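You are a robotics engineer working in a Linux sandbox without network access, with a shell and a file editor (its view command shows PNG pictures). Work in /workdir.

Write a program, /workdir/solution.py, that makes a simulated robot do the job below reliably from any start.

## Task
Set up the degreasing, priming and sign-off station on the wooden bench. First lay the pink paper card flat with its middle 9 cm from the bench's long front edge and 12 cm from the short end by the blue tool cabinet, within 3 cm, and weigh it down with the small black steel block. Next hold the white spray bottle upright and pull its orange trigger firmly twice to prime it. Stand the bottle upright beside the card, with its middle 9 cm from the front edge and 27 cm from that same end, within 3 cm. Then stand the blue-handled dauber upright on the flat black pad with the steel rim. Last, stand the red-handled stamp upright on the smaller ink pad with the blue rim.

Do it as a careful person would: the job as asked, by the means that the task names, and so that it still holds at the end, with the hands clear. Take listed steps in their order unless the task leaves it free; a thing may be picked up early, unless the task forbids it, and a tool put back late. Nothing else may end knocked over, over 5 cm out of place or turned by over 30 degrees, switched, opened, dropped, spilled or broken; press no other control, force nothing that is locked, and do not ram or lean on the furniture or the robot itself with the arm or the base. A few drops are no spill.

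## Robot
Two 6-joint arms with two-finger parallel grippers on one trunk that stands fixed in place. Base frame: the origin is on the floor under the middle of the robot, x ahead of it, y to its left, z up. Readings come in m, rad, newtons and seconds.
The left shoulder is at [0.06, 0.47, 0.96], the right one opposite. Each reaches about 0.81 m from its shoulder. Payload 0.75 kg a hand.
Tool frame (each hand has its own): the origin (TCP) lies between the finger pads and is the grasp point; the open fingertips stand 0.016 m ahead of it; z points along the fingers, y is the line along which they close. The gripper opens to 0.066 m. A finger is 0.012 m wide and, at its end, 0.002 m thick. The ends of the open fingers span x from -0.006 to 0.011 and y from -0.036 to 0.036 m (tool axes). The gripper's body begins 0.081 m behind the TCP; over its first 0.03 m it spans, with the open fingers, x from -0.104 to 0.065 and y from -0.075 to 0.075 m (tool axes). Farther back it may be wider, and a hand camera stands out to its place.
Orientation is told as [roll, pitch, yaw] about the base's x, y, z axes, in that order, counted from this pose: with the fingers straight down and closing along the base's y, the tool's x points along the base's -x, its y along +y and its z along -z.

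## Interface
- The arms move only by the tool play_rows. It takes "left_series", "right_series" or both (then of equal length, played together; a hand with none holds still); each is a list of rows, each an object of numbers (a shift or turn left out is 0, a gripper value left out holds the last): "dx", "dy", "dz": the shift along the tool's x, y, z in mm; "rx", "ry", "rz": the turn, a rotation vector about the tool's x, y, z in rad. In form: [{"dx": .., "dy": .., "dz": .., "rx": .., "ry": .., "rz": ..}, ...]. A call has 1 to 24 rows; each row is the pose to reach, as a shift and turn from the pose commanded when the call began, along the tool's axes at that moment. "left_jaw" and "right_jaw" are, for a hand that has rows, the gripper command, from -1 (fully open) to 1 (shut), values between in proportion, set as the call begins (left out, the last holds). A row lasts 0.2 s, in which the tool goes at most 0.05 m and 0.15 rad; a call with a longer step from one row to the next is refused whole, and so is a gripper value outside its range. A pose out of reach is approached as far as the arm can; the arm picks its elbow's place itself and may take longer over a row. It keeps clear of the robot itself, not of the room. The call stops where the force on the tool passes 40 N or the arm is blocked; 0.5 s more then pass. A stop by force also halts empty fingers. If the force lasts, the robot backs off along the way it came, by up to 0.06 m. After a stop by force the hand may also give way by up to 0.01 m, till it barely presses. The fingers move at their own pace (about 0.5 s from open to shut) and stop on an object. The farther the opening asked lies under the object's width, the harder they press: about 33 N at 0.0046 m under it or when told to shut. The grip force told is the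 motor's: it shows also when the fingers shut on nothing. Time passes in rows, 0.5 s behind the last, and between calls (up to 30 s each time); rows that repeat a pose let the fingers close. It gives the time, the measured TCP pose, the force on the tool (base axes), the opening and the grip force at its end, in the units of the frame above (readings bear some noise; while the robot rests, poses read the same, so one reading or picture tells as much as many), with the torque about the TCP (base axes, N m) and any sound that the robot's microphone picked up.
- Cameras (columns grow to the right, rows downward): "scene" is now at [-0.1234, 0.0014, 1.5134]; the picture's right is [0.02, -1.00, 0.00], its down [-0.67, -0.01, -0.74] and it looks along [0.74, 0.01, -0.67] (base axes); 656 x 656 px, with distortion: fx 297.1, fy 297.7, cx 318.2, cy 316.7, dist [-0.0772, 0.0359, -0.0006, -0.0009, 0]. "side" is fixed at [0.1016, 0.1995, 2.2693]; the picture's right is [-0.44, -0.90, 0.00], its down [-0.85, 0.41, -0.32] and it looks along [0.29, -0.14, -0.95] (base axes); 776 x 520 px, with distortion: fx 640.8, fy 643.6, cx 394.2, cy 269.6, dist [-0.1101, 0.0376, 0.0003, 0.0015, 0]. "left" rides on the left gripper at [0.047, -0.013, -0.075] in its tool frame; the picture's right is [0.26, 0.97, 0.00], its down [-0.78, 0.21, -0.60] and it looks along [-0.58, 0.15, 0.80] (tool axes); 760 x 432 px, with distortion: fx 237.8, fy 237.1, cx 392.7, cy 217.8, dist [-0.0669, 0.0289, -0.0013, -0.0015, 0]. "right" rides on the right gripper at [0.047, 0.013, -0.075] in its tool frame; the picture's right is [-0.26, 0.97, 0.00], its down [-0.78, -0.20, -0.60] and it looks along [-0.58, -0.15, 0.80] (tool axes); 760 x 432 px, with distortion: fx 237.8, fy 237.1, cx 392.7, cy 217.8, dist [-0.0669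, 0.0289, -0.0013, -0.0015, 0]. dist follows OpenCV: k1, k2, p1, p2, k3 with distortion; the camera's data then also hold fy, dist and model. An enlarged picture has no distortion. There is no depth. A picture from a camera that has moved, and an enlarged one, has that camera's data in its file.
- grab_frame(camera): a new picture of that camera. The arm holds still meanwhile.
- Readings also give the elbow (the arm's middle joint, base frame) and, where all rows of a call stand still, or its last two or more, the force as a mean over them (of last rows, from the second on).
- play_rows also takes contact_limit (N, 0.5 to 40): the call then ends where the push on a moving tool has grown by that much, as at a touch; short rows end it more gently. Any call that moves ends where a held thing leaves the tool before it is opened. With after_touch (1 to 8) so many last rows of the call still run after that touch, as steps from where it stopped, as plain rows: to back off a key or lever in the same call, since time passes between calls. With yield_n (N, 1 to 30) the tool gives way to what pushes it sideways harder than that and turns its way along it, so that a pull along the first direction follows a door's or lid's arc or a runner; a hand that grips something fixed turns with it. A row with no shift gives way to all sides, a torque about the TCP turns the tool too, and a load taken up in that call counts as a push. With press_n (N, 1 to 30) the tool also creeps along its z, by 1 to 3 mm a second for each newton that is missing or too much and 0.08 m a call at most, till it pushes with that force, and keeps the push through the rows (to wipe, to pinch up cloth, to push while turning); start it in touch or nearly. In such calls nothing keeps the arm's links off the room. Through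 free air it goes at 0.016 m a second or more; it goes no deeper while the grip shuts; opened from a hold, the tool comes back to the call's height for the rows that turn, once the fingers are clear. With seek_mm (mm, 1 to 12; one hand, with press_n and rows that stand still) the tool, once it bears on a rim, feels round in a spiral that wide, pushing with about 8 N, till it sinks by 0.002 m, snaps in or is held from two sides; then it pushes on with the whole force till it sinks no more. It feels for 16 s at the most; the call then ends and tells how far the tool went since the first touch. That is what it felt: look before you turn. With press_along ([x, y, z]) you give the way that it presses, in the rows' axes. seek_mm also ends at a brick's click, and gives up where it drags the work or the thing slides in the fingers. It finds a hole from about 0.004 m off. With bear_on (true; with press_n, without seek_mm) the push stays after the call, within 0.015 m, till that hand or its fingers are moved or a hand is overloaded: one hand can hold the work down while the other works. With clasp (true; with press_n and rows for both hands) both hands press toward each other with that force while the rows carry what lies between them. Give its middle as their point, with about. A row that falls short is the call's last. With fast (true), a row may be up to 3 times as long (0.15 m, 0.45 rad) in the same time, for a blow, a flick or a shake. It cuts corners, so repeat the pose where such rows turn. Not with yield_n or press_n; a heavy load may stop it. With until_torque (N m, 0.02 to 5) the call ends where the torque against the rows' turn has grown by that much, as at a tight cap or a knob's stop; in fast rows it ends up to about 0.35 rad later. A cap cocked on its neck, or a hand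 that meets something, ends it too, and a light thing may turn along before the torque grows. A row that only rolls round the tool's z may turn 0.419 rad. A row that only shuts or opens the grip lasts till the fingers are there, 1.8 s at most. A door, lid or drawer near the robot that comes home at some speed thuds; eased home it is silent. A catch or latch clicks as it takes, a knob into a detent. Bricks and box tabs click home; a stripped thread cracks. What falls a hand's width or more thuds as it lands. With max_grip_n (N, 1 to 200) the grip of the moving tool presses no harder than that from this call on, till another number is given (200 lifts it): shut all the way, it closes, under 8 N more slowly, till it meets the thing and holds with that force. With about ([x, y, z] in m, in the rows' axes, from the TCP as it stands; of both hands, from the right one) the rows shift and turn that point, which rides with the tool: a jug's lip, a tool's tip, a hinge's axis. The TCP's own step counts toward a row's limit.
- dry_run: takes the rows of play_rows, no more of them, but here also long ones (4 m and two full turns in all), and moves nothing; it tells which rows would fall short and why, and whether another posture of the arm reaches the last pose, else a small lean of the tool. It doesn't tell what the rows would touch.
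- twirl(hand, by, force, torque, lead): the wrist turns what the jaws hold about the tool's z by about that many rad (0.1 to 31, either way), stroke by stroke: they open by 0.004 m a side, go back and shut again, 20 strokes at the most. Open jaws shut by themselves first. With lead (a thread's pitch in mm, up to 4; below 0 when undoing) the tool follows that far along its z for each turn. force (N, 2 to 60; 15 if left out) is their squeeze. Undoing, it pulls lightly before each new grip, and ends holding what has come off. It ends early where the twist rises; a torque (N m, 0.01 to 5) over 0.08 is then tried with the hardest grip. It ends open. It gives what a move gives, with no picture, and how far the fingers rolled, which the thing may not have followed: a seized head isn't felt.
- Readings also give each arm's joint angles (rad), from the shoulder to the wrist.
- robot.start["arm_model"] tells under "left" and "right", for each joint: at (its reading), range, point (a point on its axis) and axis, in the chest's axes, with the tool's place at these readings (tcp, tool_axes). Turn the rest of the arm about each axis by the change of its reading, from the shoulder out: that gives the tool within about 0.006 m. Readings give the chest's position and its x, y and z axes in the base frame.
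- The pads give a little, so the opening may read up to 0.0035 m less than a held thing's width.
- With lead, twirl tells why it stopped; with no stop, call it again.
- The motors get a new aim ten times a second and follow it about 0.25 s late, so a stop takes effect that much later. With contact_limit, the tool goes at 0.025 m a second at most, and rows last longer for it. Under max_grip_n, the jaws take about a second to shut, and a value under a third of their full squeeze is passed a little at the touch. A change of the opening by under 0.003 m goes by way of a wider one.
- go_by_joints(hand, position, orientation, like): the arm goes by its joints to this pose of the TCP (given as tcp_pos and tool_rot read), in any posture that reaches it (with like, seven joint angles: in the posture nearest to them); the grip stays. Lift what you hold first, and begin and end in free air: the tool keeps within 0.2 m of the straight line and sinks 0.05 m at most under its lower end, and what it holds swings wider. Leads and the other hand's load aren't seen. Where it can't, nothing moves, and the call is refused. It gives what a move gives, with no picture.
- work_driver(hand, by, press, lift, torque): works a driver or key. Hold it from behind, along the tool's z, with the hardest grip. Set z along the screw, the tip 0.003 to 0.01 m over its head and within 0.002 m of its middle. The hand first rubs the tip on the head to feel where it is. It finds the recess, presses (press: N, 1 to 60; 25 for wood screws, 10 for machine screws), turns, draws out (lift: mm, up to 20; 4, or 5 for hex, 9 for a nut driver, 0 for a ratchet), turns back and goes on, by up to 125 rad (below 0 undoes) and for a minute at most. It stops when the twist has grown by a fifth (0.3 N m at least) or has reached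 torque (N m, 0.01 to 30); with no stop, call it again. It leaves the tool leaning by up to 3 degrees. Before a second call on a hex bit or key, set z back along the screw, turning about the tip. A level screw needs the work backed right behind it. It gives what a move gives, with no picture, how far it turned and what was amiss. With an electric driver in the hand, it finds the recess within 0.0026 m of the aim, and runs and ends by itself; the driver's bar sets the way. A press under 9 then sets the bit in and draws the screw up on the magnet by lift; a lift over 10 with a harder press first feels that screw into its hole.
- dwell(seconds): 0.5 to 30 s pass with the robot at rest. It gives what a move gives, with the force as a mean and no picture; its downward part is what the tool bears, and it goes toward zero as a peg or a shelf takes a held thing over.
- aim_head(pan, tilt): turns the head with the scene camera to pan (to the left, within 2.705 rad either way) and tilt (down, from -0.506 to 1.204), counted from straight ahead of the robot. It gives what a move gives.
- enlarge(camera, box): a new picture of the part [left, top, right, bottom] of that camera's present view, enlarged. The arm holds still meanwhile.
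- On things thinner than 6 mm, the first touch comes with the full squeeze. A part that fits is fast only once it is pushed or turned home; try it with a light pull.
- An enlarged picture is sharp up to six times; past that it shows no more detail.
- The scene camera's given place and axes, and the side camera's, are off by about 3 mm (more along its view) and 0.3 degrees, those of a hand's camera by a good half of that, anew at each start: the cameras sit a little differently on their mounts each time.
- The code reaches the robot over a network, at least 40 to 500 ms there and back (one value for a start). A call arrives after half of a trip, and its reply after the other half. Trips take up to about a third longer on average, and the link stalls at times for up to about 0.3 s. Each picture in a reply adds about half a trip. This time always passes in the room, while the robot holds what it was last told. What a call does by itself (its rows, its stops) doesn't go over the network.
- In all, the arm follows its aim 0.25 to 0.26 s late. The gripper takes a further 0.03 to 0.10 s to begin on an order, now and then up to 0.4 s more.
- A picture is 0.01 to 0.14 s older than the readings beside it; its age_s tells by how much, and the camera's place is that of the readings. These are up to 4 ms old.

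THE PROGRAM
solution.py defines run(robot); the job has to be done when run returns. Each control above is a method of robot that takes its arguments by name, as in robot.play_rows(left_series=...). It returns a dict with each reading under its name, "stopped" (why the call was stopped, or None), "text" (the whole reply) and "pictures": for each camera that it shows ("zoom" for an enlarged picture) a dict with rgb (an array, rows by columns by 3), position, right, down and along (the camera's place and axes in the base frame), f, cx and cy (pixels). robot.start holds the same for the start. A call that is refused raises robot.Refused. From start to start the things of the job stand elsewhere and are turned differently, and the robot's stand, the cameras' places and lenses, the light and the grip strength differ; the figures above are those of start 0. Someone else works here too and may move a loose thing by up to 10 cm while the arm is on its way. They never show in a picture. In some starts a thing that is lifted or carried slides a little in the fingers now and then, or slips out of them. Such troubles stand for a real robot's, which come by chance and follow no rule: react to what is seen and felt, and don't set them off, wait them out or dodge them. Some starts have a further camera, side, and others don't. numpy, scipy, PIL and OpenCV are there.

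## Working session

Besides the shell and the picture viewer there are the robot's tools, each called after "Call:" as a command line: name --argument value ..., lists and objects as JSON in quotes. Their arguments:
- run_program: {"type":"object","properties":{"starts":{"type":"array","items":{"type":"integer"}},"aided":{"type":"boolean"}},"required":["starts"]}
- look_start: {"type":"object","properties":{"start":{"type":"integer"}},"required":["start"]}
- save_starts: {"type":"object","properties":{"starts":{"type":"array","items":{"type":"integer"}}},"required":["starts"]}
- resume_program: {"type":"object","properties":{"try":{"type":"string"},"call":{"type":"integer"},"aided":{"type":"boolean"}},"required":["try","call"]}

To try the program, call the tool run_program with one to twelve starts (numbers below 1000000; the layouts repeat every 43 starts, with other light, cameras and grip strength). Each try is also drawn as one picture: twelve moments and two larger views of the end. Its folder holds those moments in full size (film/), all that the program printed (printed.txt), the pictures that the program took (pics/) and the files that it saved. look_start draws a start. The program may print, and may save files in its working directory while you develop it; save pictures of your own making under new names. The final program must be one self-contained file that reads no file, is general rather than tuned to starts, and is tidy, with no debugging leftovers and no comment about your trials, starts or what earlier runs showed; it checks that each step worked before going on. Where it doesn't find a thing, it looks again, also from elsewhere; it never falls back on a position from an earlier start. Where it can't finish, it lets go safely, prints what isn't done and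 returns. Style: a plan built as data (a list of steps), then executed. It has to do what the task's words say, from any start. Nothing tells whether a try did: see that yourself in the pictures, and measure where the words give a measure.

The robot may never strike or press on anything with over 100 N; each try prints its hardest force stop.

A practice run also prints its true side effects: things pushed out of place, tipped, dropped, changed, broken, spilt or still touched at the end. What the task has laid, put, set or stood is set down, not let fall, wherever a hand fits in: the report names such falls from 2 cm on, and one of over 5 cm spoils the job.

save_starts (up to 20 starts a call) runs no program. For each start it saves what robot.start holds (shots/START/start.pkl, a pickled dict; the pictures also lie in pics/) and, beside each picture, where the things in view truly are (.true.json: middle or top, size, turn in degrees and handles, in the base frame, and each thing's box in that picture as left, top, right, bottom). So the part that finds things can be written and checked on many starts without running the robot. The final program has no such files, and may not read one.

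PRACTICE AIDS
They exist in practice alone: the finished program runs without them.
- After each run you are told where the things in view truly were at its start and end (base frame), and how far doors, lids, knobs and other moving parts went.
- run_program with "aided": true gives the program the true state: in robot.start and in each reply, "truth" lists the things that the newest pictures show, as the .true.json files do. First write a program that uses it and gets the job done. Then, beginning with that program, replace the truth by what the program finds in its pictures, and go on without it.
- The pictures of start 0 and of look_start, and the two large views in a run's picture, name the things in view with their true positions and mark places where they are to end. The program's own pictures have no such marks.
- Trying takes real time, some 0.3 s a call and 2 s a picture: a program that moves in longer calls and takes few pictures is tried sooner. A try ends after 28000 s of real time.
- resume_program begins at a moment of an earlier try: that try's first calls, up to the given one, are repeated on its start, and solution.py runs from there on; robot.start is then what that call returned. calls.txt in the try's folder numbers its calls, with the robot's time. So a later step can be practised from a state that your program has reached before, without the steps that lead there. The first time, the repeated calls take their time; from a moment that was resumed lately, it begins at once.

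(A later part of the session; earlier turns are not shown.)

```bash
cd /workdir; cat dev/p4_arm.py
```

```text
# ---------------------------------------------------------------- arms

OPEN = 0.066
FINGERTIP = np.array([0.003, 0.0, 0.016])
RIGHT_CAMERA = np.array([0.047, 0.0127, -0.0755])
# Cross-sections of a finger: z, x from, x to, thickness.
FINGER_SECTIONS = (0.016, -0.002, 0.008, 0.002), (-0.037, -0.017, 0.028, 0.027), (-0.075, -0.024, 0.034, 0.032)
# Spheres that bound the hand: x, y, z, radius. A finger's y counts from its pad.
FINGER_SPHERES = np.array(
    [(0.003, 0.002, 0.013, 0.003), (0.003, 0.0045, 0.004, 0.005)]
    + [(x, r, z, r) for z, r, xs in ((-0.008, 0.006, (-0.002, 0.009)), (-0.022, 0.008, (-0.005, 0.014)),
                                     (-0.038, 0.011, (-0.007, 0.018)), (-0.058, 0.012, (-0.011, 0.004, 0.02)))
       for x in xs])
HAND_SPHERES = np.array(
    [(x, y, -0.09, 0.022) for x in (-0.012, 0.018) for y in (-0.06, -0.03, 0.0, 0.03, 0.06)]
    + [(0.049, y, -0.083, 0.018) for y in (-0.013, 0.013)]
    + [(-0.088, 0, -0.125, 0.036), (-0.045, 0, -0.12, 0.022)]
    + [(0, 0, -0.125, 0.032), (0, 0, -0.16, 0.035), (0, 0, -0.2, 0.042)])


def finger_spheres(gap):
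    one = FINGER_SPHERES + [0, gap / 2, 0, 0]
    return np.vstack([one, one * [1, -1, 1, 1]])


def finger_hulls(gap):
    return [np.vstack([corners((low, high), (side * gap / 2, side * (gap / 2 + thickness)), (z,))
                       for z, low, high, thickness in FINGER_SECTIONS]) for side in (1, -1)]


def tool_turn(heading, tilt, camera_on_top):
    """The fingers lean `tilt` from straight down toward `heading` and close along a level line."""
    return turn(UP * heading) @ turn([0, -tilt, 0]) @ FINGERS_DOWN @ turn(UP * np.pi * camera_on_top)


def between(start, end, step=0.004):
    """A stack of poses along the straight line from start to end, both included."""
    twist = start.twist_to(end)
    twists = np.linspace(0, twist, int(max(length(twist[:3]), 0.2 * length(twist[3:])) / step) + 2)
    return Pose(start.p + twists[:, :3], turn(twists[:, 3:]) @ start.R)


class Link:
    """The robot's controls, its latest readings, and the number of clicks that it has heard."""

    def __init__(self, robot):
        self.robot, self.readings, self.clicks = robot, robot.start, 0

    def call(self, control, **arguments):
        try:
            reply = getattr(self.robot, control)(**arguments)
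        except self.robot.Refused as refusal:
            raise Trouble(f"{control} was refused: {refusal}") from refusal
        if "left_tcp_pos" in reply:
            self.readings = reply
        self.clicks += str(reply.get("heard")).count("click")
        return reply

    def picture(self, camera, box=None):
        if box is None:
            return View(self.call("grab_frame", camera=camera)["pictures"][camera])
        return View(self.call("enlarge", camera=camera, box=box)["pictures"]["zoom"])


class Arm:
    """One arm. Its joints and poses are the true ones: the readings, put right by what its camera has shown."""
    LOW = np.array([-0.9, -0.75, 0.5, -2.6, 0.22, -2.96])
    HIGH = np.array([1.7, 1.15, 2.4, 2.6, 1.85, 2.96])
    FRICTION_LAG = np.array([3, 12, 8, 5, 4, 4.5]) * 0.001
    GIVE = np.array([0.0, 5.5, 6, 20, 12, 0.0]) * 0.001
    REST = np.array([-0.3, -0.6, 1.85, 0.0, 1.6, 0.0])

    def __init__(self, link, side):
        self.link, self.side = link, side
        self.mirror = np.diag([1.0, -1.0 if side == "left" else 1.0, 1.0])
        start = link.readings
        model = start["arm_model"][side]
        _, shoulder, _, elbow, _, wrist, _ = np.array(model["point"])
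        self.shoulder = shoulder + start["chest position"]
        self.upper, self.fore = length(elbow - shoulder), length(wrist - elbow)
        self.hand = length(model["tcp"] - wrist)
        self.crook = np.arccos(unit(elbow - shoulder) @ unit(wrist - elbow)) - model["at"][3]
        self.mount = Pose(self.mirror @ RIGHT_CAMERA, self.read_pose().R.T @ View(start["pictures"][side]).pose.R)
        self.error = np.zeros(9)
        self.error_spread = np.diag(np.repeat([0.012, 0.04, 0.006], 3) ** 2)
        self.command, self.slack = self.joints, np.zeros(6)
        self.last_fix = np.full(6, np.inf)
        self.wood = WOOD_TINT * 230
        self.held, self.grip, self.held_gap, self.slid = None, None, 0.0, 0.0

    # Kinematics. The left arm is the mirror image of the right one.

    def chain(self, joints):
        """Elbow, wrist and tool places from the shoulder, and the tool's axes, for one or many sets of joints."""
        q = np.atleast_2d(joints)
        forearm = Rotation.from_euler("ZY", np.c_[q[:, 0], q[:, 1] + q[:, 2]])
        elbow = Rotation.from_euler("ZY", np.c_[q[:, 0], q[:, 1] - self.crook]).apply(UP * self.upper)
        wrist = elbow + forearm.apply(UP * self.fore)
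        axes = (forearm * Rotation.from_euler("ZYZ", q[:, 3:])).as_matrix()
        tcp = wrist + axes[:, :, 2] * self.hand
        return elbow @ self.mirror, wrist @ self.mirror, tcp @ self.mirror, self.mirror @ axes @ self.mirror

    def bare_pose(self, joints):
        _, _, tcp, axes = self.chain(joints)
        return Pose(self.shoulder + tcp[0], axes[0])

    def bare_joints(self, poses):
        """One set of joints for each pose of a stack."""
        axes = self.mirror @ poses.R.reshape(-1, 3, 3) @ self.mirror
        wrist = (poses.p - self.shoulder) @ self.mirror - self.hand * axes[:, :, 2]
        reach = length(wrist)
        bend = np.arccos(np.clip((reach ** 2 - self.upper ** 2 - self.fore ** 2) / (2 * self.upper * self.fore), -1, 1))
        heading = np.arctan2(wrist[:, 1], wrist[:, 0])
        lean = (np.arccos(wrist[:, 2] / reach)
                - np.arctan2(self.fore * np.sin(bend), self.upper + self.fore * np.cos(bend)))
        w = Rotation.from_euler("ZY", np.c_[heading, lean + bend]).inv().as_matrix() @ axes
        return np.c_[heading, lean + self.crook, bend - self.crook, np.arctan2(w[:, 1, 2], w[:, 0, 2]),
                     np.arccos(np.clip(w[:, 2, 2], -1, 1)), np.arctan2(w[:, 2, 1], -w[:, 2, 0])]

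    def pose_at(self, joints):
        return self.bare_pose(joints).shifted(self.error[6:])

    def joints_for(self, poses):
        return self.bare_joints(poses.shifted(-self.error[6:]))

    def rates(self, joints):
        """The tool's twist for a turn of each joint."""
        here = self.bare_pose(joints)
        return np.array([here.twist_to(self.bare_pose(joints + step)) for step in np.eye(6) * 1e-4]).T / 1e-4

    def leeway(self, joints):
        """How far the joints are from the ends of their ranges."""
        read = joints - self.error[:6]
        return np.minimum(read - self.LOW, self.HIGH - read).min(-1)

    def trace(self, poses, leeway=-0.05):
        """The joints for a chain of poses, or None if the arm cannot follow it."""
        path = self.joints_for(poses)
        smooth = len(path) < 2 or np.abs(np.diff(path, axis=0)).max() < 0.5
        return path if smooth and self.leeway(path).min() > leeway else None

    def outward(self, poses, lean):
        """The poses, moved outward where needed so that the upper arm, now at `lean`, never rises under a load."""
        joints = self.joints_for(poses)
        wrists = self.chain(joints)[1]
        slant = np.maximum.accumulate(np.maximum(joints[:, 1], lean)) - self.crook
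        drop = self.upper * np.cos(slant) - wrists[:, 2]
        reach = self.upper * np.sin(slant) + np.sqrt(np.maximum(self.fore ** 2 - drop ** 2, 0))
        return poses.shifted(wrists * [1, 1, 0] * (reach / length(wrists[:, :2]) - 1)[:, None])

    def spheres(self, joints, extra=np.empty((0, 4))):
        """Middles and radii of spheres about the links, the hand and `extra` ones in the tool's frame."""
        elbow, wrist, tcp, axes = self.chain(joints)
        on_tool = np.vstack([HAND_SPHERES, extra])
        upper = elbow[:, None] * np.linspace(0.4, 0.8, 3)[:, None]
        fore = elbow[:, None] + (wrist - elbow)[:, None] * np.linspace(0, 0.85, 6)[:, None]
        middles = np.concatenate([upper, fore, tcp[:, None] + on_tool[:, :3] @ axes.transpose(0, 2, 1)], axis=1)
        return middles + self.shoulder + self.error[6:], np.r_[np.full(9, 0.048), on_tool[:, 3]]

    # Readings.

    def read_pose(self):
        readings = self.link.readings
        axes = Rotation.from_euler("xyz", readings[f"{self.side}_tool_rot"]).as_matrix() @ FINGERS_DOWN
        return Pose(np.array(readings[f"{self.side}_tcp_pos"]), axes)

    @property
    def joints(self):
        return self.bare_joints(self.read_pose())[0] + self.error[:6]

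    @property
    def pose(self):
        return self.pose_at(self.joints)

    @property
    def gap(self):
        return max(self.link.readings[f"{self.side}_finger_gap"], 0.0)

    @property
    def at_rest(self):
        return np.abs(self.joints - self.REST).max() < 0.2

    @property
    def strayed(self):
        """How far the joints have turned since a picture last showed where the hand is."""
        return np.abs(self.joints - self.last_fix).max()

    @property
    def sag(self):
        """By how much the joints' aims lead them, apart from friction: this is what bears a load."""
        return self.command - self.slack - (self.joints - self.error[:6])

    def friction_lag(self, joints):
        """By how much each joint trails its aim when it turns back, and when it turns forward."""
        back = -self.FRICTION_LAG
        back[1] = self.FRICTION_LAG[1] - np.clip(0.08 * length(self.chain(joints)[2][0, :2]), 0.024, 0.046)
        return back, self.FRICTION_LAG

    def bearing(self, weight):
        """The sag with which the arm bears this weight where it is now."""
        return weight * self.GIVE * self.rates(self.joints)[2]

    def track_load(self):
        """Keeps the held thing's pose up to date, and makes sure that it is still there."""
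        thing = self.held
        if thing:
            thing.pose = self.pose * self.grip.inverse()
            if self.gap < 0.4 * self.held_gap:
                self.held = None
                raise Trouble(f"the {thing.name} slipped out of the hand")

    def picture(self):
        """A picture from the hand, placed where the hand is thought to be."""
        view = self.link.picture(self.side)
        view.pose, view.wood = self.pose * self.mount, self.wood
        return view.covered([self.pose.apply(hull) for hull in finger_hulls(self.gap)])

    def look(self, grain, clutter):
        """A picture from the hand, whose place is put right by the bench's grain if the picture shows enough of it.

        `clutter` are the hulls of things that may hide the bench.
        """
        view, joints, expected = self.picture(), self.joints, self.pose
        bare = view.covered(clutter)
        bare.balance_on(grain.bench)
        view.wood = self.wood = bare.wood
        matched = grain.match(bare, expected)
        if matched is None:
            return view
        (found, covariance), travel = matched, np.minimum(np.abs(joints - self.last_fix), 1.0)
        spread = self.error_spread + np.diag(np.r_[(0.002 + 0.006 * travel) * [1, 1, 1, 2, 2, 2], [0.001] * 3] ** 2)
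        rates = np.c_[self.rates(joints), np.eye(6, 3)]
        gain = spread @ rates.T @ np.linalg.inv(rates @ spread @ rates.T + covariance)
        self.error = self.error + gain @ expected.twist_to(found)
        self.error_spread, self.last_fix = spread - gain @ rates @ spread, self.joints
        self.track_load()
        return view.placed(self.pose * self.mount)

    # Moves.

    def play(self, path, speed=0.2, sag=None):
        """Follows a path of joints from where the arm is. Gives the reason if it was stopped, else None.

        The aims lead the joints by their friction and by the present sag, which changes to `sag` if that is given.
        """
        path = np.vstack([self.joints, path]) - self.error[:6]
        _, _, tcp, axes = self.chain(path)
        turned = Rotation.from_matrix(axes[1:] @ axes[:-1].transpose(0, 2, 1)).magnitude()
        rows_needed = np.max([length(np.diff(tcp, axis=0)) / (0.2 * speed), turned / min(0.12, speed),
                              np.abs(np.diff(path, axis=0)).max(1) / 0.2], axis=0)
        progress = np.r_[0, np.cumsum(rows_needed + 1e-6)]
        count = max(int(progress[-1]) + 1, 2 if sag is None else 6)
        steps = np.array([np.interp(np.linspace(0, progress[-1], count + 1)[1:], progress, joint) for joint in path.T]).T
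        for chunk in np.array_split(steps, (count + 21) // 22):
            previous, slack, aims = self.joints - self.error[:6], self.slack, [self.command]
            for step, lead in zip(chunk, np.linspace(self.sag, self.sag if sag is None else sag, len(chunk) + 1)[1:]):
                slack, previous = np.clip(slack + 6 * (step - previous), *self.friction_lag(step)), step
                stride = self.bare_pose(aims[-1]).twist_to(self.bare_pose(step + lead + slack))
                parts = int(max(length(stride[:3]) / 0.046, length(stride[3:]) / 0.14)) + 1
                aims += list(np.linspace(aims[-1], step + lead + slack, parts + 1)[1:])
            for first in range(1, len(aims), 24):
                reason = self.send(aims[first:first + 24], slack)
                if reason:
                    return reason
        return None

    def send(self, aims, slack):
        """Plays one row for each set of joint aims. Gives the reason if the call was stopped, else None."""
        origin = self.bare_pose(self.command).inverse()
        rows = [dict(zip(("dx", "dy", "dz", "rx", "ry", "rz"), np.r_[row.p * 1000, turn_vector(row.R)].tolist()))
                for row in (origin * self.bare_pose(aim) for aim in aims)]
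        reply = self.link.call("play_rows", **{f"{self.side}_series": rows})
        reason = reply["stopped"] or next((key for key in reply if "out of reach" in key), None)
        self.command, self.slack = (self.joints - self.error[:6], np.zeros(6)) if reason else (aims[-1], slack)
        self.track_load()
        return reason

    def follow(self, path, speed=0.2, sag=None):
        reason = self.play(path, speed, sag)
        if reason:
            raise Trouble(f"the {self.side} arm was stopped: {reason}")

    def line_to(self, pose):
        path = self.trace(between(self.pose, pose), leeway=-0.08)
        if path is None:
            raise Trouble(f"the {self.side} arm cannot go straight there")
        return path[1:]

    def move(self, pose, speed=0.06, sag=None):
        self.follow(self.line_to(pose), speed, sag)

    def settle(self, pose, within, blocked_at=0.03):
        """Goes straight to the pose and corrects until it is that near, along x, y and z. Backs off if it is blocked."""
        start, sag = self.pose, self.sag
        for _ in range(4):
            self.move(pose)
            miss = self.pose.p - pose.p
            if length(miss / within) < 1:
                return
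            if length(miss) > blocked_at:
                self.move(start, sag=sag)
                raise Trouble(f"something is in the way of the {self.side} hand")

    def set_gap(self, gap):
        self.link.call("play_rows", **{f"{self.side}_series": [{}], f"{self.side}_jaw": 1 - 2 * gap / OPEN})
```

```bash
cd /workdir; cat dev/p5_room.py
```

```text
# ---------------------------------------------------------------- the room

GOOD_FIT = 0.4
NOTABLE_SHIFT = 0.012
FREE_MARGIN = 0.025
SEEN, HIDDEN, GONE = "seen", "hidden", "gone"


class Room:
    """What is known of the bench and of the things on it, and where that leaves the arms free to go."""

    def __init__(self, robot):
        self.link = Link(robot)
        self.arms = {side: Arm(self.link, side) for side in ("left", "right")}
        self.things = make_things()
        self.head = View(robot.start["pictures"]["scene"])
        self.bench, self.grain = None, None
        self.fixed = [("trunk", Block.spanning(Pose(np.zeros(3)), *TRUNK))]
        self.random = np.random.default_rng(1)
        self.finished, self.setbacks, self.pulls = [], Counter(), 0

    def other(self, arm):
        return self.arms["left" if arm.side == "right" else "right"]

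    def holder(self, thing):
        return next((arm for arm in self.arms.values() if arm.held is thing), None)

    def known(self, *but):
        """The things whose places are known."""
        return [thing for thing in self.things.values() if thing.pose is not None and thing not in but]

    def missing(self):
        return [thing for thing in self.things.values() if thing.pose is None]

    def loose(self, *but):
        return [thing for thing in self.known(*but) if not self.holder(thing)]

    def obstacles(self, *but):
        """Names and boxes of all that is in the room, apart from the arms."""
        return self.fixed + [(thing.name, block) for thing in self.known(*but) for block in thing.blocks()]

    # Looking.

    def zoom(self, points):
        """An enlarged picture of these points from the head, with the arms marked as hiding what is behind them."""
        pixels = self.head.project(points)
        half = np.clip(np.ptp(pixels, axis=0).max() / 2, 54, 320)
        middle = np.clip((pixels.min(0) + pixels.max(0)) / 2, half, np.array(self.head.rgb.shape[1::-1]) - half)
        view = self.link.picture("scene", [int(edge) for edge in (*(middle - half), *(middle + half))])
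        for arm in self.arms.values():
            self.hide(view, arm)
        if self.bench:
            view.balance_on(self.bench)
        return view

    @staticmethod
    def hide(view, arm):
        middles, radii = arm.spheres(arm.joints, finger_spheres(arm.gap))
        depths = (middles[0] - view.pose.p) @ view.pose.R[:, 2]
        for pixel, radius, depth in zip(view.project(middles[0]), radii + 0.012, depths):
            if depth > radius:
                cv2.circle(view.hidden, pixel.astype(int).tolist(), int(view.focal[0] * radius / depth), 1, -1)

    def zoom_on_bench(self, start=0.0, end=0.88):
        return self.zoom(self.bench.apply(corners((-0.02, 0.3), (start - 0.01, end), (0.0,))))

    def find_bench(self):
        for pan, tilt in (None, None), (0.0, 0.75), (-0.2, 0.85), (0.2, 0.65):
            if pan is not None:
                self.link.call("aim_head", pan=pan, tilt=tilt)
                self.head = self.link.picture("scene")
            try:
                return find_bench(self.zoom(corners(*WORK_SPACE)))
            except Trouble:
                continue
        raise Trouble("the bench was not found")

    def survey(self):
        """Draws both arms back, then finds the bench, maps its grain and finds the things."""
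        for arm in self.arms.values():
            arm.follow([np.r_[arm.joints[0], arm.REST[1:]], arm.REST])
        self.bench = self.find_bench()
        self.fixed += [(name, Block.spanning(self.bench, *ranges)) for name, ranges in FURNISHINGS.items()]
        self.grain = GrainMap(self.bench)
        self.take_stock()

    def take_stock(self):
        """With the arms drawn back, finds all things anew from the head, and from the hands what it does not show."""
        overview = self.zoom_on_bench()
        close_views = [self.zoom_on_bench(start, start + 0.3) for start in (0.0, 0.29, 0.58)]
        for view in (*close_views, overview):
            self.grain.add(view)
        for thing in self.loose():
            thing.pose = upright([*thing.pose.p[:2], self.support(thing, thing.pose.p)], thing.pose.yaw)
        for thing in [thing for thing in self.loose() if self.recheck(overview, thing) == GONE]:
            thing.pose = None
        for thing in self.missing():
            thing.pose = self.search(overview, thing)
        for view, thing in itertools.product(close_views, self.loose()):
            if view.sample(thing.pose.apply(thing.points)[None])[1].mean() > 0.7:
                self.recheck(view, thing)
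        for thing in self.missing():
            self.scout(thing)

    def support(self, thing, place):
        """The height of whatever the thing would stand on at this place."""
        tops = [other.height for other in self.loose(thing)
                if other.flat and not thing.flat and other.blocks()[0].distance(np.r_[place[:2], other.pose.p[2]]) < 1e-3]
        return self.bench.p[2] + max(tops, default=0.0)

    def search(self, view, thing, least_fit=0.3):
        """The pose at which the picture shows the thing, near its old one if that is known; None if there is none."""
        others, sightings = self.known(thing), []
        for place in spot(view, thing, self.bench, others):
            guess = upright([*place[:2], self.support(thing, place)], 0.0)
            sighting = fit_thing(view, thing, guess, self.bench, others, any_turn=True)
            x, y, _ = self.bench.inverse().apply(sighting.pose.p)
            in_view = sighting.in_view > (0.2 if sighting.fit > 0.6 else 0.3)
            if 0 < x < OVEN_FRONT - 0.015 and y > 0 and in_view and sighting.fit > least_fit:
                sightings.append(sighting)
        return max(sightings, key=lambda sighting: sighting.fit * np.sqrt(sighting.in_view)).pose if sightings else None

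    def recheck(self, view, thing, refine=True):
        """Tells whether the thing is SEEN at about its place, HIDDEN, or GONE from there, and puts its place right.

        Without `refine`, its place is changed only if the picture plainly shows another.
        """
        others = self.known(thing)
        expected = Silhouette(view, thing, thing.pose, self.bench, others).sighting(thing.pose)
        if expected.in_view < 0.1:
            return HIDDEN
        found = fit_thing(view, thing, thing.pose, self.bench, others)
        shift, better = length(found.pose.p - thing.pose.p), found.fit > expected.fit + 0.15
        plain = min(expected.in_view, found.in_view) > 0.3
        if plain and found.fit > GOOD_FIT and shift < 0.028:
            if refine or (better and shift > NOTABLE_SHIFT):
                thing.pose = found.pose
            return SEEN
        if (expected.in_view > 0.2 and expected.fit < 0.2) or (plain and (better or found.fit < GOOD_FIT)):
            return GONE
        return SEEN if expected.fit > GOOD_FIT and shift < 0.008 else HIDDEN

    def track_down(self, thing, view=None, needed=True):
        """Checks the thing's place from the head and, if it is not there, looks for it nearby, also in this view."""
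        overview = self.zoom_on_bench()
        sight = self.recheck(overview, thing)
        if sight == SEEN or (sight == HIDDEN and not view):
            return
        pose = self.search(overview, thing, 0.5) or (view and not thing.tall and self.search(view, thing, 0.5))
        if pose:
            thing.pose = pose
        elif needed or sight == GONE:
            thing.pose = None
            raise Trouble(f"the {thing.name} is no longer at its place")

    def look(self, arm):
        return arm.look(self.grain, [hull for thing in self.known() for hull in thing.hulls()])

    def watch(self, arm, target=None, view=None):
        """Looks from the hand at what it holds and at what is near. Tells whether the target was seen.

        Raises Moved if one of the other things has changed its place.
        """
        view = view or self.look(arm)
        if arm.held and not arm.held.tall:
            self.measure_slide(view, arm)
        sight = HIDDEN
        if target:
            sight = self.recheck(view, target)
            if sight == GONE:
                self.track_down(target, view)
        for thing in self.loose(target):
            before = thing.pose.p
            if length(before - view.pose.p) < 0.32 and self.recheck(view, thing, refine=False) == GONE:
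                self.track_down(thing, view, needed=False)
            if length(thing.pose.p - before) > NOTABLE_SHIFT:
                raise Moved(f"the {thing.name} is not where it was")
        return sight == SEEN

    def measure_slide(self, view, arm):
        """Notes how far the held thing has slid down in the fingers."""
        thing, slides = arm.held, np.arange(0, 0.025, 0.002)
        silhouette = Silhouette(view, thing, thing.pose, self.bench, self.known(thing), slack=0.03)
        scores = np.array([silhouette.score(thing.pose.shifted(-UP * slide)) for slide in slides])
        arm.slid = slides[np.argmax(scores >= scores.max() - 0.1 * abs(scores.max()))]

    def take_bearings(self, arm, joints):
        """Finds out where the hand truly is, from places near these joints that show it much of the bench."""
        grain = self.grain.points[::12, ::12][self.grain.known[::12, ::12] > 0]
        view = arm.picture()
        trials = joints + self.random.uniform(-0.5, 0.5, (400, 6))
        trials = trials[(arm.leeway(trials) > 0.08) & (self.clearance(arm, trials, arm.gap) > 0.06)]
        shown = []
        for trial in trials:
            eye = arm.pose_at(trial) * arm.mount
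            shown.append((view.placed(eye).sample(grain[None])[1] & (length(grain - eye.p) < 0.42)).sum())
        for trial in trials[np.argsort(shown)[:-4:-1]]:
            self.travel(arm, trial)
            self.look(arm)
            if arm.strayed < 0.1:
                return
        raise Trouble(f"the {arm.side} hand cannot tell where it is")

    def look_from(self, arm, joints):
        """Goes to these joints and looks from the hand, after taking bearings if need be."""
        for bearings_first in (False, True) if np.isfinite(arm.strayed) else (True,):
            if bearings_first:
                self.take_bearings(arm, joints)
            self.travel(arm, joints)
            view = self.look(arm)
            if arm.strayed < 0.6:
                return view
        raise Trouble(f"the {arm.side} hand cannot tell where it is")

    def scout(self, thing):
        """Looks for a thing that the head does not show from the hands, high over the bench."""
        for along, heading in itertools.product((0.15, 0.4, 0.65), (0.0, 0.7, -0.7)):
            if thing.pose is not None:
                return
            vantage = Pose(self.bench.apply([0.03, along - 0.15 * heading, 0.33]), tool_turn(heading, 0.9, True))
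            arm = min(self.arms.values(), key=lambda arm: length(arm.shoulder - vantage.p))
            joints = arm.trace(vantage, 0.0)
            if joints is not None and self.clearance(arm, joints, OPEN)[0] > FREE_MARGIN:
                arm.set_gap(OPEN)
                self.travel(arm, joints[0])
                thing.pose = self.search(self.look(arm), thing, GOOD_FIT)
                self.park(arm)

    # Keeping clear.

    def clearance(self, arm, joints, gap, near=(), moved=None):
        """How far the arm keeps from everything at each set of joints.

        The fingers may come close to what `near` names. `moved` is a thing that will have left its present place.
        """
        middles, radii = arm.spheres(joints, finger_spheres(gap))
        body = len(radii) - 2 * len(FINGER_SPHERES)
        radii[:body] += 0.003
        clear = np.full(len(middles), np.inf)
        for name, block in self.obstacles(moved, arm.held):
            part = slice(body if name in near else None)
            clear = np.minimum(clear, (block.distance(middles[:, part]) - radii[part]).min(1))
        other = self.other(arm)
        if not other.at_rest:
            theirs, their_radii = other.spheres(other.joints, finger_spheres(other.gap))
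            apart = length(middles[:, :, None] - theirs[0]) - radii[:, None] - their_radii
            clear = np.minimum(clear, apart.min((1, 2)))
        return clear

    def route(self, arm, goal):
        """A free way for the empty hand to these joints, found by growing a tree from each end."""
        start, weights = arm.joints, np.array([0.5, 0.5, 0.4, 0.15, 0.2, 0.08])
        ends = np.array([start, goal])
        end_clearances = np.minimum(self.clearance(arm, ends, arm.gap) - 0.003, FREE_MARGIN)

        def is_free(a, b):
            path = np.linspace(a, b, int(length((b - a) * weights) / 0.012) + 2)
            from_ends = length((path[:, None] - ends) * weights)
            needed = np.minimum((end_clearances + 0.15 * from_ends).min(1), FREE_MARGIN)
            return (self.clearance(arm, path, arm.gap) > needed).all()

        def branch(tree, index):
            return [] if index is None else branch(tree, tree[index][1]) + [tree[index][0]]

        def nearest(tree, joints):
            return int(np.argmin([length((node - joints) * weights) for node, _ in tree]))

        trees, path = ([(start, None)], [(goal, None)]), [start, goal] if is_free(start, goal) else None
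        for count in range(0 if path else 600):
            tree, far_tree = trees[count % 2], trees[1 - count % 2]
            aim = np.clip(ends[self.random.integers(2)] + self.random.normal(size=6) * [0.4, 0.5, 0.4, 0.7, 0.5, 0.7],
                          arm.LOW + 0.1, arm.HIGH - 0.1)
            index = nearest(tree, aim)
            stride = aim - tree[index][0]
            node = tree[index][0] + stride * min(1.0, self.random.uniform(0.04, 0.25) / length(stride * weights))
            if is_free(tree[index][0], node):
                tree.append((node, index))
                far_index = nearest(far_tree, node)
                if is_free(node, far_tree[far_index][0]):
                    path = branch(tree, len(tree) - 1) + branch(far_tree, far_index)[::-1]
                    path = path[::-1] if count % 2 else path
                    break
        if path is None:
            raise Trouble(f"no free way was found for the {arm.side} arm")
        path = np.vstack([np.linspace(a, b, 8) for a, b in zip(path, path[1:])])
        for _ in range(40 if len(path) > 8 else 0):
            i, j = np.sort(self.random.choice(len(path), 2, replace=False))
            if is_free(path[i], path[j]):
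                path[i:j + 1] = np.linspace(path[i], path[j], j - i + 1)
        return path[1:]

    def travel(self, arm, goal):
        if np.abs(arm.joints - goal).max() > 0.06:
            arm.follow(self.route(arm, goal))

    def park(self, arm):
        self.travel(arm, arm.REST)
```

```bash
cd /workdir; cat dev/p6_handle.py
```

```text
# ---------------------------------------------------------------- planning a move

STAND_OFF = Pose(np.array([0.0, 0.0, -0.06]))
DRAW_BACK = Pose(np.array([0.0, 0.0, -0.045]))
SLIDE_ALLOWANCE = 0.012
UNDERFOOT = ("bench", "card")
ALL_ROUND = tuple(range(0, 360, 10))
DETOURS = 0, 0.015, -0.015, 0.03, -0.03, 0.06, -0.06, 0.1, -0.1


@dataclass
class Hold:
    """How a thing is held, and how high over the bench it is carried.

    The fingers meet it at `height` on its axis, or `spots` beside that, with the TCP `depth` short of the axis.
    They come from one of the `headings` and `tilts`, in degrees. `weight` is given for a thing that bends the arm.
    """
    height: float
    depth: float
    width: float
    tilts: tuple
    headings: tuple
    lifts: tuple = (0.026, 0.045, 0.017)
    cameras_on_top: tuple = (False, True)
    spots: tuple = (0.0,)
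    weight: float = 0.0

    def grips(self):
        """A stack of poses of the tool in the thing's frame."""
        turns = [tool_turn(np.radians(heading), np.radians(tilt), on_top)
                 for heading, tilt, on_top in itertools.product(self.headings, self.tilts, self.cameras_on_top)]
        return stack([Pose(np.array([0, spot, self.height]) - axes @ [FINGERTIP[0], 0, self.depth], axes)
                      for axes in turns for spot in self.spots])

    @property
    def opening(self):
        return min(self.width + 0.028, OPEN)

    @property
    def release(self):
        return min(self.width + 0.018, OPEN)


HOLDS = {
    "card": Hold(0.001, 0.016, 0.004, (30,), ALL_ROUND, (0.0,), (False,), (0.0, -0.016, 0.016)),
    "block": Hold(0.015, 0.006, 0.03, (0, 15, 30, 45), (0, 180)),
    "ink pad": Hold(0.008, 0.011, 0.06, (0, 15, 30), (0, 180)),
    "stamp": Hold(0.066, 0.002, 0.026, (15, 30, 38, 45, 52, 60, 66, 75), ALL_ROUND),
    "dauber": Hold(0.062, 0.002, 0.022, (15, 30, 45, 60), ALL_ROUND),
    "bottle": Hold(0.194, 0.004, 0.027, (80, 90), (-30, -20, -10, 0, 10, 20, 30, 172, 180, 188), (0.024, 0.045),
                   (True,), weight=6.0),
}


@dataclass
class Move:
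    """Which arm takes a thing in which grip, where it is to be left, and its poses on the way to above there."""
    arm: Arm
    grip: Pose
    goal: Pose
    way: Pose = None


def comfort(room, arm, tools, gap, back=STAND_OFF, near=(), moved=None, weight=0.0):
    """How well the arm can work at each of a stack of tool poses, about 1 at best; minus infinity where it cannot."""
    keys = np.c_[tools.p, tools.R[:, 0], tools.R[:, 2]].round(4) + 0.0
    _, distinct, copies = np.unique(keys, axis=0, return_index=True, return_inverse=True)
    tools = tools[distinct]
    at, before = arm.joints_for(tools), arm.joints_for(tools * back)
    looking_down = -tools.R[:, 2] @ arm.mount.R[:, 2]
    leeway = np.minimum(arm.leeway(at), arm.leeway(before))
    able = (leeway > 0.03) & (np.abs(at - before).max(1) < 1.0) & (looking_down > 0.2)
    clear = np.zeros(len(at))
    if able.any():
        clear[able] = np.minimum(room.clearance(arm, at[able], gap, (*near, *UNDERFOOT), moved),
                                 room.clearance(arm, before[able], gap, near, moved))
    strain = ramp(at[:, 2], 1.2, 0.7) * (0.1 + 0.2 * weight)
    score = 0.5 * ramp(clear, 0, 0.03) + 0.25 * ramp(leeway, 0, 0.3) + 0.25 * ramp(looking_down, 0.2, 0.85) - strain
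    return np.where(clear > 0.003, score, -np.inf)[copies.ravel()]


def keeps_clear(clearances, margin):
    """Whether a way with these clearances keeps its margin, as far as its two ends allow."""
    widening = 0.001 * np.arange(len(clearances)) - 0.002
    needed = np.minimum(clearances[0] + widening, (clearances[-1] + widening)[::-1])
    return (clearances > np.minimum(needed, margin)).all()


def elbow_room(room, thing, pose):
    """How far the thing at this pose is from the others that stand as high, and from the furnishings."""
    others = [other.foot() for other in room.known(thing)
              if other.name not in UNDERFOOT and other.pose.p[2] + other.height > pose.p[2] + 0.003]
    others += [block for name, block in room.fixed if name in ("oven", "jug", "cup")]
    return min(thing.foot(pose).spacing(other) for other in others)


def free_ways(room, thing, goal, lift):
    """Stacks of poses that take the thing at this height over the bench to above the goal, touching nothing."""
    level = max(max(room.support(thing, thing.pose.p), goal.p[2]) + min(lift, 0.026), room.bench.p[2] + lift)
    first, last = (upright([*pose.p[:2], level], pose.yaw) for pose in (thing.pose, goal))
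    blocks = [block for name, block in room.obstacles(thing) if name not in UNDERFOOT]
    half_way = first.nudged(first.twist_to(last) / 2)
    aside = unit(np.cross(UP, last.p - first.p + [1e-6, 0, 0]))
    ways = []
    for detour in DETOURS:
        via = half_way.shifted(aside * detour)
        if not detour or room.bench.inverse().apply(via.p)[:2].min() > 0.035:
            poses = stack([*between(first, via, 0.008), *between(via, last, 0.008)[1:]])
            skin = (poses[:, None] * Pose(thing.skin - UP * min(lift, SLIDE_ALLOWANCE))).p
            close = [block for block in blocks if block.distance(poses.p).min() < thing.radius + thing.height + 0.02]
            clearances = np.min([block.distance(skin).min(1) for block in close] + [np.ones(len(skin))], axis=0)
            if keeps_clear(clearances, 0.006 if lift == 0 else 0.012):
                ways.append(poses)
    return ways


def path_along(room, thing, move, way):
    """The joints with which the move's arm takes the thing along this way; None if it cannot."""
    arm, hold = move.arm, HOLDS[thing.name]
    tools = way * move.grip
    if hold.weight:
        wanted, tools = tools[-1], arm.outward(tools, arm.joints_for(thing.pose * move.grip)[0, 1])
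        if length(tools[-1].p - wanted.p) > 0.006:
            return None
    path = arm.trace(tools, 0.0)
    if path is None:
        return None
    clearances = room.clearance(arm, path, hold.width, UNDERFOOT, thing)
    return path if clearances.min() > 0 and keeps_clear(clearances, 0.012) else None


def rated_moves(room, thing, arm, grips, goals):
    """(score, number of the goal, Move) for all grips and goals at which this arm can take and leave the thing."""
    hold, places = HOLDS[thing.name], stack([goal for goal, _ in goals])
    taking = (np.ones(1) if arm.held is thing else
              comfort(room, arm, thing.pose * grips, hold.opening, near=[thing.name], weight=hold.weight))
    grips, taking = grips[np.isfinite(taking)], taking[np.isfinite(taking)]
    if not len(taking):
        return []
    taking = taking + room.random.normal(size=len(taking)) * min(0.08 * room.setbacks.total(), 0.2)
    goal_index, grip_index = np.indices((len(goals), len(taking))).reshape(2, -1)
    tools = places[goal_index] * grips[grip_index]
    leaving = comfort(room, arm, tools, hold.release, DRAW_BACK, moved=thing, weight=hold.weight)
    swing = np.abs(arm.joints_for(tools) - arm.joints_for(thing.pose * grips)[grip_index]).max(1)
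    scores = (np.minimum(leaving, taking[grip_index]) + (leaving + taking[grip_index]) / 2 - 0.06 * swing
              + np.array([liking for _, liking in goals])[goal_index])
    return [(scores[n], goal_index[n], Move(arm, grips[grip_index[n]], places[goal_index[n]]))
            for n in np.flatnonzero(np.isfinite(scores) & (swing < 2.6))]


def choose_move(room, thing, goals, arms=None, grips=None):
    """The best way to take the thing to one of the goals, which are (pose, liking) pairs."""
    hold, holder = HOLDS[thing.name], room.holder(thing)
    arms, grips = ([holder], holder.grip[None]) if holder else (arms or room.arms.values(), grips or hold.grips())
    goals = [(goal, liking) for goal, liking in goals if elbow_room(room, thing, goal) > 0.004]
    choices = sorted((choice for arm in arms if goals for choice in rated_moves(room, thing, arm, grips, goals)),
                     key=lambda choice: -choice[0])
    ranks = np.unique(np.geomspace(1, len(choices), 70).round().astype(int)) if choices else []
    for lift in hold.lifts:
        ways = {}
        for _, number, move in (choices[rank - 1] for rank in ranks):
            if number not in ways:
                ways[number] = free_ways(room, thing, move.goal, lift)
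            move.way = next((way for way in ways[number] if path_along(room, thing, move, way) is not None), None)
            if move.way:
                return move
    raise Trouble(f"no way was found to move the {thing.name}")


def goals_about(place, yaws, shifts=(), cost=12.0):
    """Goals at this place and at these distances round it, liked the less the farther off they are."""
    offsets = [np.zeros(3)] + [turn(UP * angle)[:, 0] * shift for shift in shifts for angle in np.arange(8) * np.pi / 4]
    return [(upright(place + offset, yaw), -cost * length(offset)) for offset in offsets for yaw in yaws]


# ---------------------------------------------------------------- picking up and setting down

def reach_for(room, thing, move, clear_by=0.0):
    """Brings the open hand to its grip in stages, and looks before each."""
    arm, gap, planned = move.arm, HOLDS[thing.name].opening, thing.pose
    room.park(room.other(arm))
    far = arm.joints_for(stack([thing.pose * move.grip * Pose(STAND_OFF.p * share) for share in (2.0, 1.5, 1.0)]))
    usable = (arm.leeway(far) > 0) & (np.abs(far - far[-1]).max(1) < 1.0)
    if abs(arm.gap - gap) > 0.004:
        arm.set_gap(gap)
    view = room.look_from(arm, far[np.argmax(np.minimum(room.clearance(arm, far, gap), 0.04) * usable)])
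    for share, within, blocked_at in (0.9, 0.007, 0.03), (0.35, 0.0025, 0.02), (clear_by, 0.002, 0.008):
        if thing.tall and share > 0.3:
            room.track_down(thing)
        seen, view = room.watch(arm, thing, view), None
        change = planned.twist_to(thing.pose)
        if length(change[:3]) > 0.015 or length(change[3:]) > 0.35:
            raise Moved(f"the {thing.name} is not where it was")
        if not seen and share > 0.3:
            raise Trouble(f"the {arm.side} hand does not see the {thing.name}")
        arm.settle(thing.pose * move.grip * Pose(STAND_OFF.p * share), within, blocked_at)


def pick_up(room, thing, move):
    """Grips the thing and lifts it to the height of its way."""
    arm, hold = move.arm, HOLDS[thing.name]
    reach_for(room, thing, move)
    thing.home = thing.home or thing.pose
    arm.set_gap(0.0)
    if abs(arm.gap - hold.width) > 0.008:
        arm.set_gap(hold.opening)
        raise Trouble(f"the grip on the {thing.name} failed")
    in_hand = arm.pose.inverse() * thing.pose
    arm.grip = in_hand.shifted([0, -in_hand.apply(UP * hold.height)[1], 0]).inverse()
    arm.held, arm.held_gap, arm.slid = thing, arm.gap, 0.0
    lifted = between(arm.pose, arm.pose.shifted(UP * (move.way.p[0, 2] - thing.pose.p[2])))
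    if hold.weight:
        arm.follow(arm.joints_for(arm.outward(lifted, arm.joints[1])), 0.04, sag=arm.sag + arm.bearing(hold.weight))
    else:
        arm.move(lifted[-1])


def carry(room, thing, move):
    """Takes the thing along its way, after picking it up if need be. A light one goes in stretches, with looks between."""
    arm = move.arm
    if arm.held is not thing:
        pick_up(room, thing, move)
    if HOLDS[thing.name].weight:
        return arm.follow(arm.joints_for(arm.outward(move.way * arm.grip, arm.joints[1])), 0.1)
    count = len(move.way.p)
    for stretch in np.array_split(np.arange(count), count // 10 + 1):
        room.watch(arm)
        poses = move.way[stretch].shifted(UP * arm.slid)
        path = arm.trace(poses * arm.grip, leeway=-0.08)
        if path is None or room.clearance(arm, path, arm.gap, UNDERFOOT).min() < -0.005:
            raise Trouble(f"the {arm.side} arm cannot take the {thing.name} any farther")
        shortfall = poses.p[0, 2] - thing.pose.p[2]
        if shortfall > 0.006:
            arm.move(arm.pose.shifted(UP * shortfall))
        arm.follow(path, 0.1)
    room.watch(arm)


def set_down(room, arm, goal=None):
    """Lowers the held thing until it stands, at the goal or else right below, then lets go and draws back."""
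    thing, hold = arm.held, HOLDS[arm.held.name]
    if goal is None:
        goal = upright([*thing.pose.p[:2], room.support(thing, thing.pose.p)], thing.pose.yaw)
    else:
        arm.settle(goal.shifted(UP * (0.014 + arm.slid)) * arm.grip, np.array([0.0025, 0.0025, 0.01]))
    sag = arm.sag - arm.bearing(hold.weight)
    for aim in np.arange(arm.slid - 0.005, -0.018, -0.006):
        arm.move(goal.shifted(UP * aim) * arm.grip, 0.025, sag=sag)
        height = thing.pose.p[2] - goal.p[2]
        if height - aim > (0.002 if height < 0.004 else 0.012):
            break
    if height - aim > 0.01:
        arm.move(arm.pose, sag=sag)
    thing.pose, arm.held = upright([*thing.pose.p[:2], goal.p[2]], thing.pose.yaw), None
    arm.set_gap(hold.release)
    arm.move(arm.pose * DRAW_BACK, sag=sag)
    if thing.tall:
        room.track_down(thing)
    elif not room.watch(arm, thing):
        room.park(arm)
        room.take_stock()


def shift(room, thing, move):
    carry(room, thing, move)
    set_down(room, move.arm, None if HOLDS[thing.name].weight else move.goal)


def way_aside(room, thing, kept_free=()):
    """The move that takes the thing to the nearest roomy spot that is clear of the card and of these boxes."""
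    spots = level_grid(room.bench, np.arange(0.04, 0.29, 0.02), np.arange(0.04, 0.8, 0.02)).reshape(-1, 3)
    kept_free = [*kept_free, *(other.foot() for other in room.known(thing) if other.name == "card")]
    goals = []
    for place in spots[length(spots - thing.pose.p) < 0.3]:
        goal = upright(place, thing.pose.yaw)
        spacing = min([elbow_room(room, thing, goal), *map(thing.foot(goal).spacing, kept_free)])
        if spacing > 0.015 and room.bench.inverse().apply(goal.apply(thing.points))[:, :2].min() > 0.0:
            goals.append((goal, 15 * min(spacing, 0.045) - 3 * length(place - thing.pose.p)))
    goals = sorted(goals, key=lambda goal: -goal[1])[:16]
    goals += [(goal.nudged(np.r_[0, 0, 0, UP * angle]), liking - 0.1) for goal, liking in goals for angle in (-0.5, 0.5)]
    return choose_move(room, thing, goals)


def make_way(room, thing, choose, *spared):
    """The move that `choose()` finds for the thing, after as few others as it takes have been set aside."""
    movable = [other for other in room.loose(thing, *spared, *room.finished)
               if other.name in ("stamp", "dauber", "block", "ink pad") and length(other.pose.p - thing.pose.p) < 0.4]
    counts = range(1 if room.holder(thing) else 4)
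    for blockers in (some for count in counts for some in itertools.combinations(movable, count)):
        poses = [blocker.pose for blocker in blockers]
        try:
            for blocker in blockers:
                blocker.pose = None
            move = choose()
        except Trouble:
            continue
        finally:
            for blocker, pose in zip(blockers, poses):
                blocker.pose = pose
        kept_free = [*map(thing.foot, move.way[::3]), thing.foot(move.goal), *kept_for_later(room)]
        for blocker in blockers:
            shift(room, blocker, way_aside(room, blocker, kept_free))
        return choose() if blockers else move
    raise Trouble(f"no way was found to move the {thing.name}")


def kept_for_later(room):
    """Boxes round the bottle's way to its place and round the ink pad's own place."""
    bottle, pad = room.things["bottle"], room.things["ink pad"]
    goal = upright(room.bench.apply([*BOTTLE_PLACE, 0]), bottle.pose.yaw)
    return [bottle.foot(pose) for pose in between(bottle.pose, goal, 0.04)] + [pad.foot(pad.home)]
```

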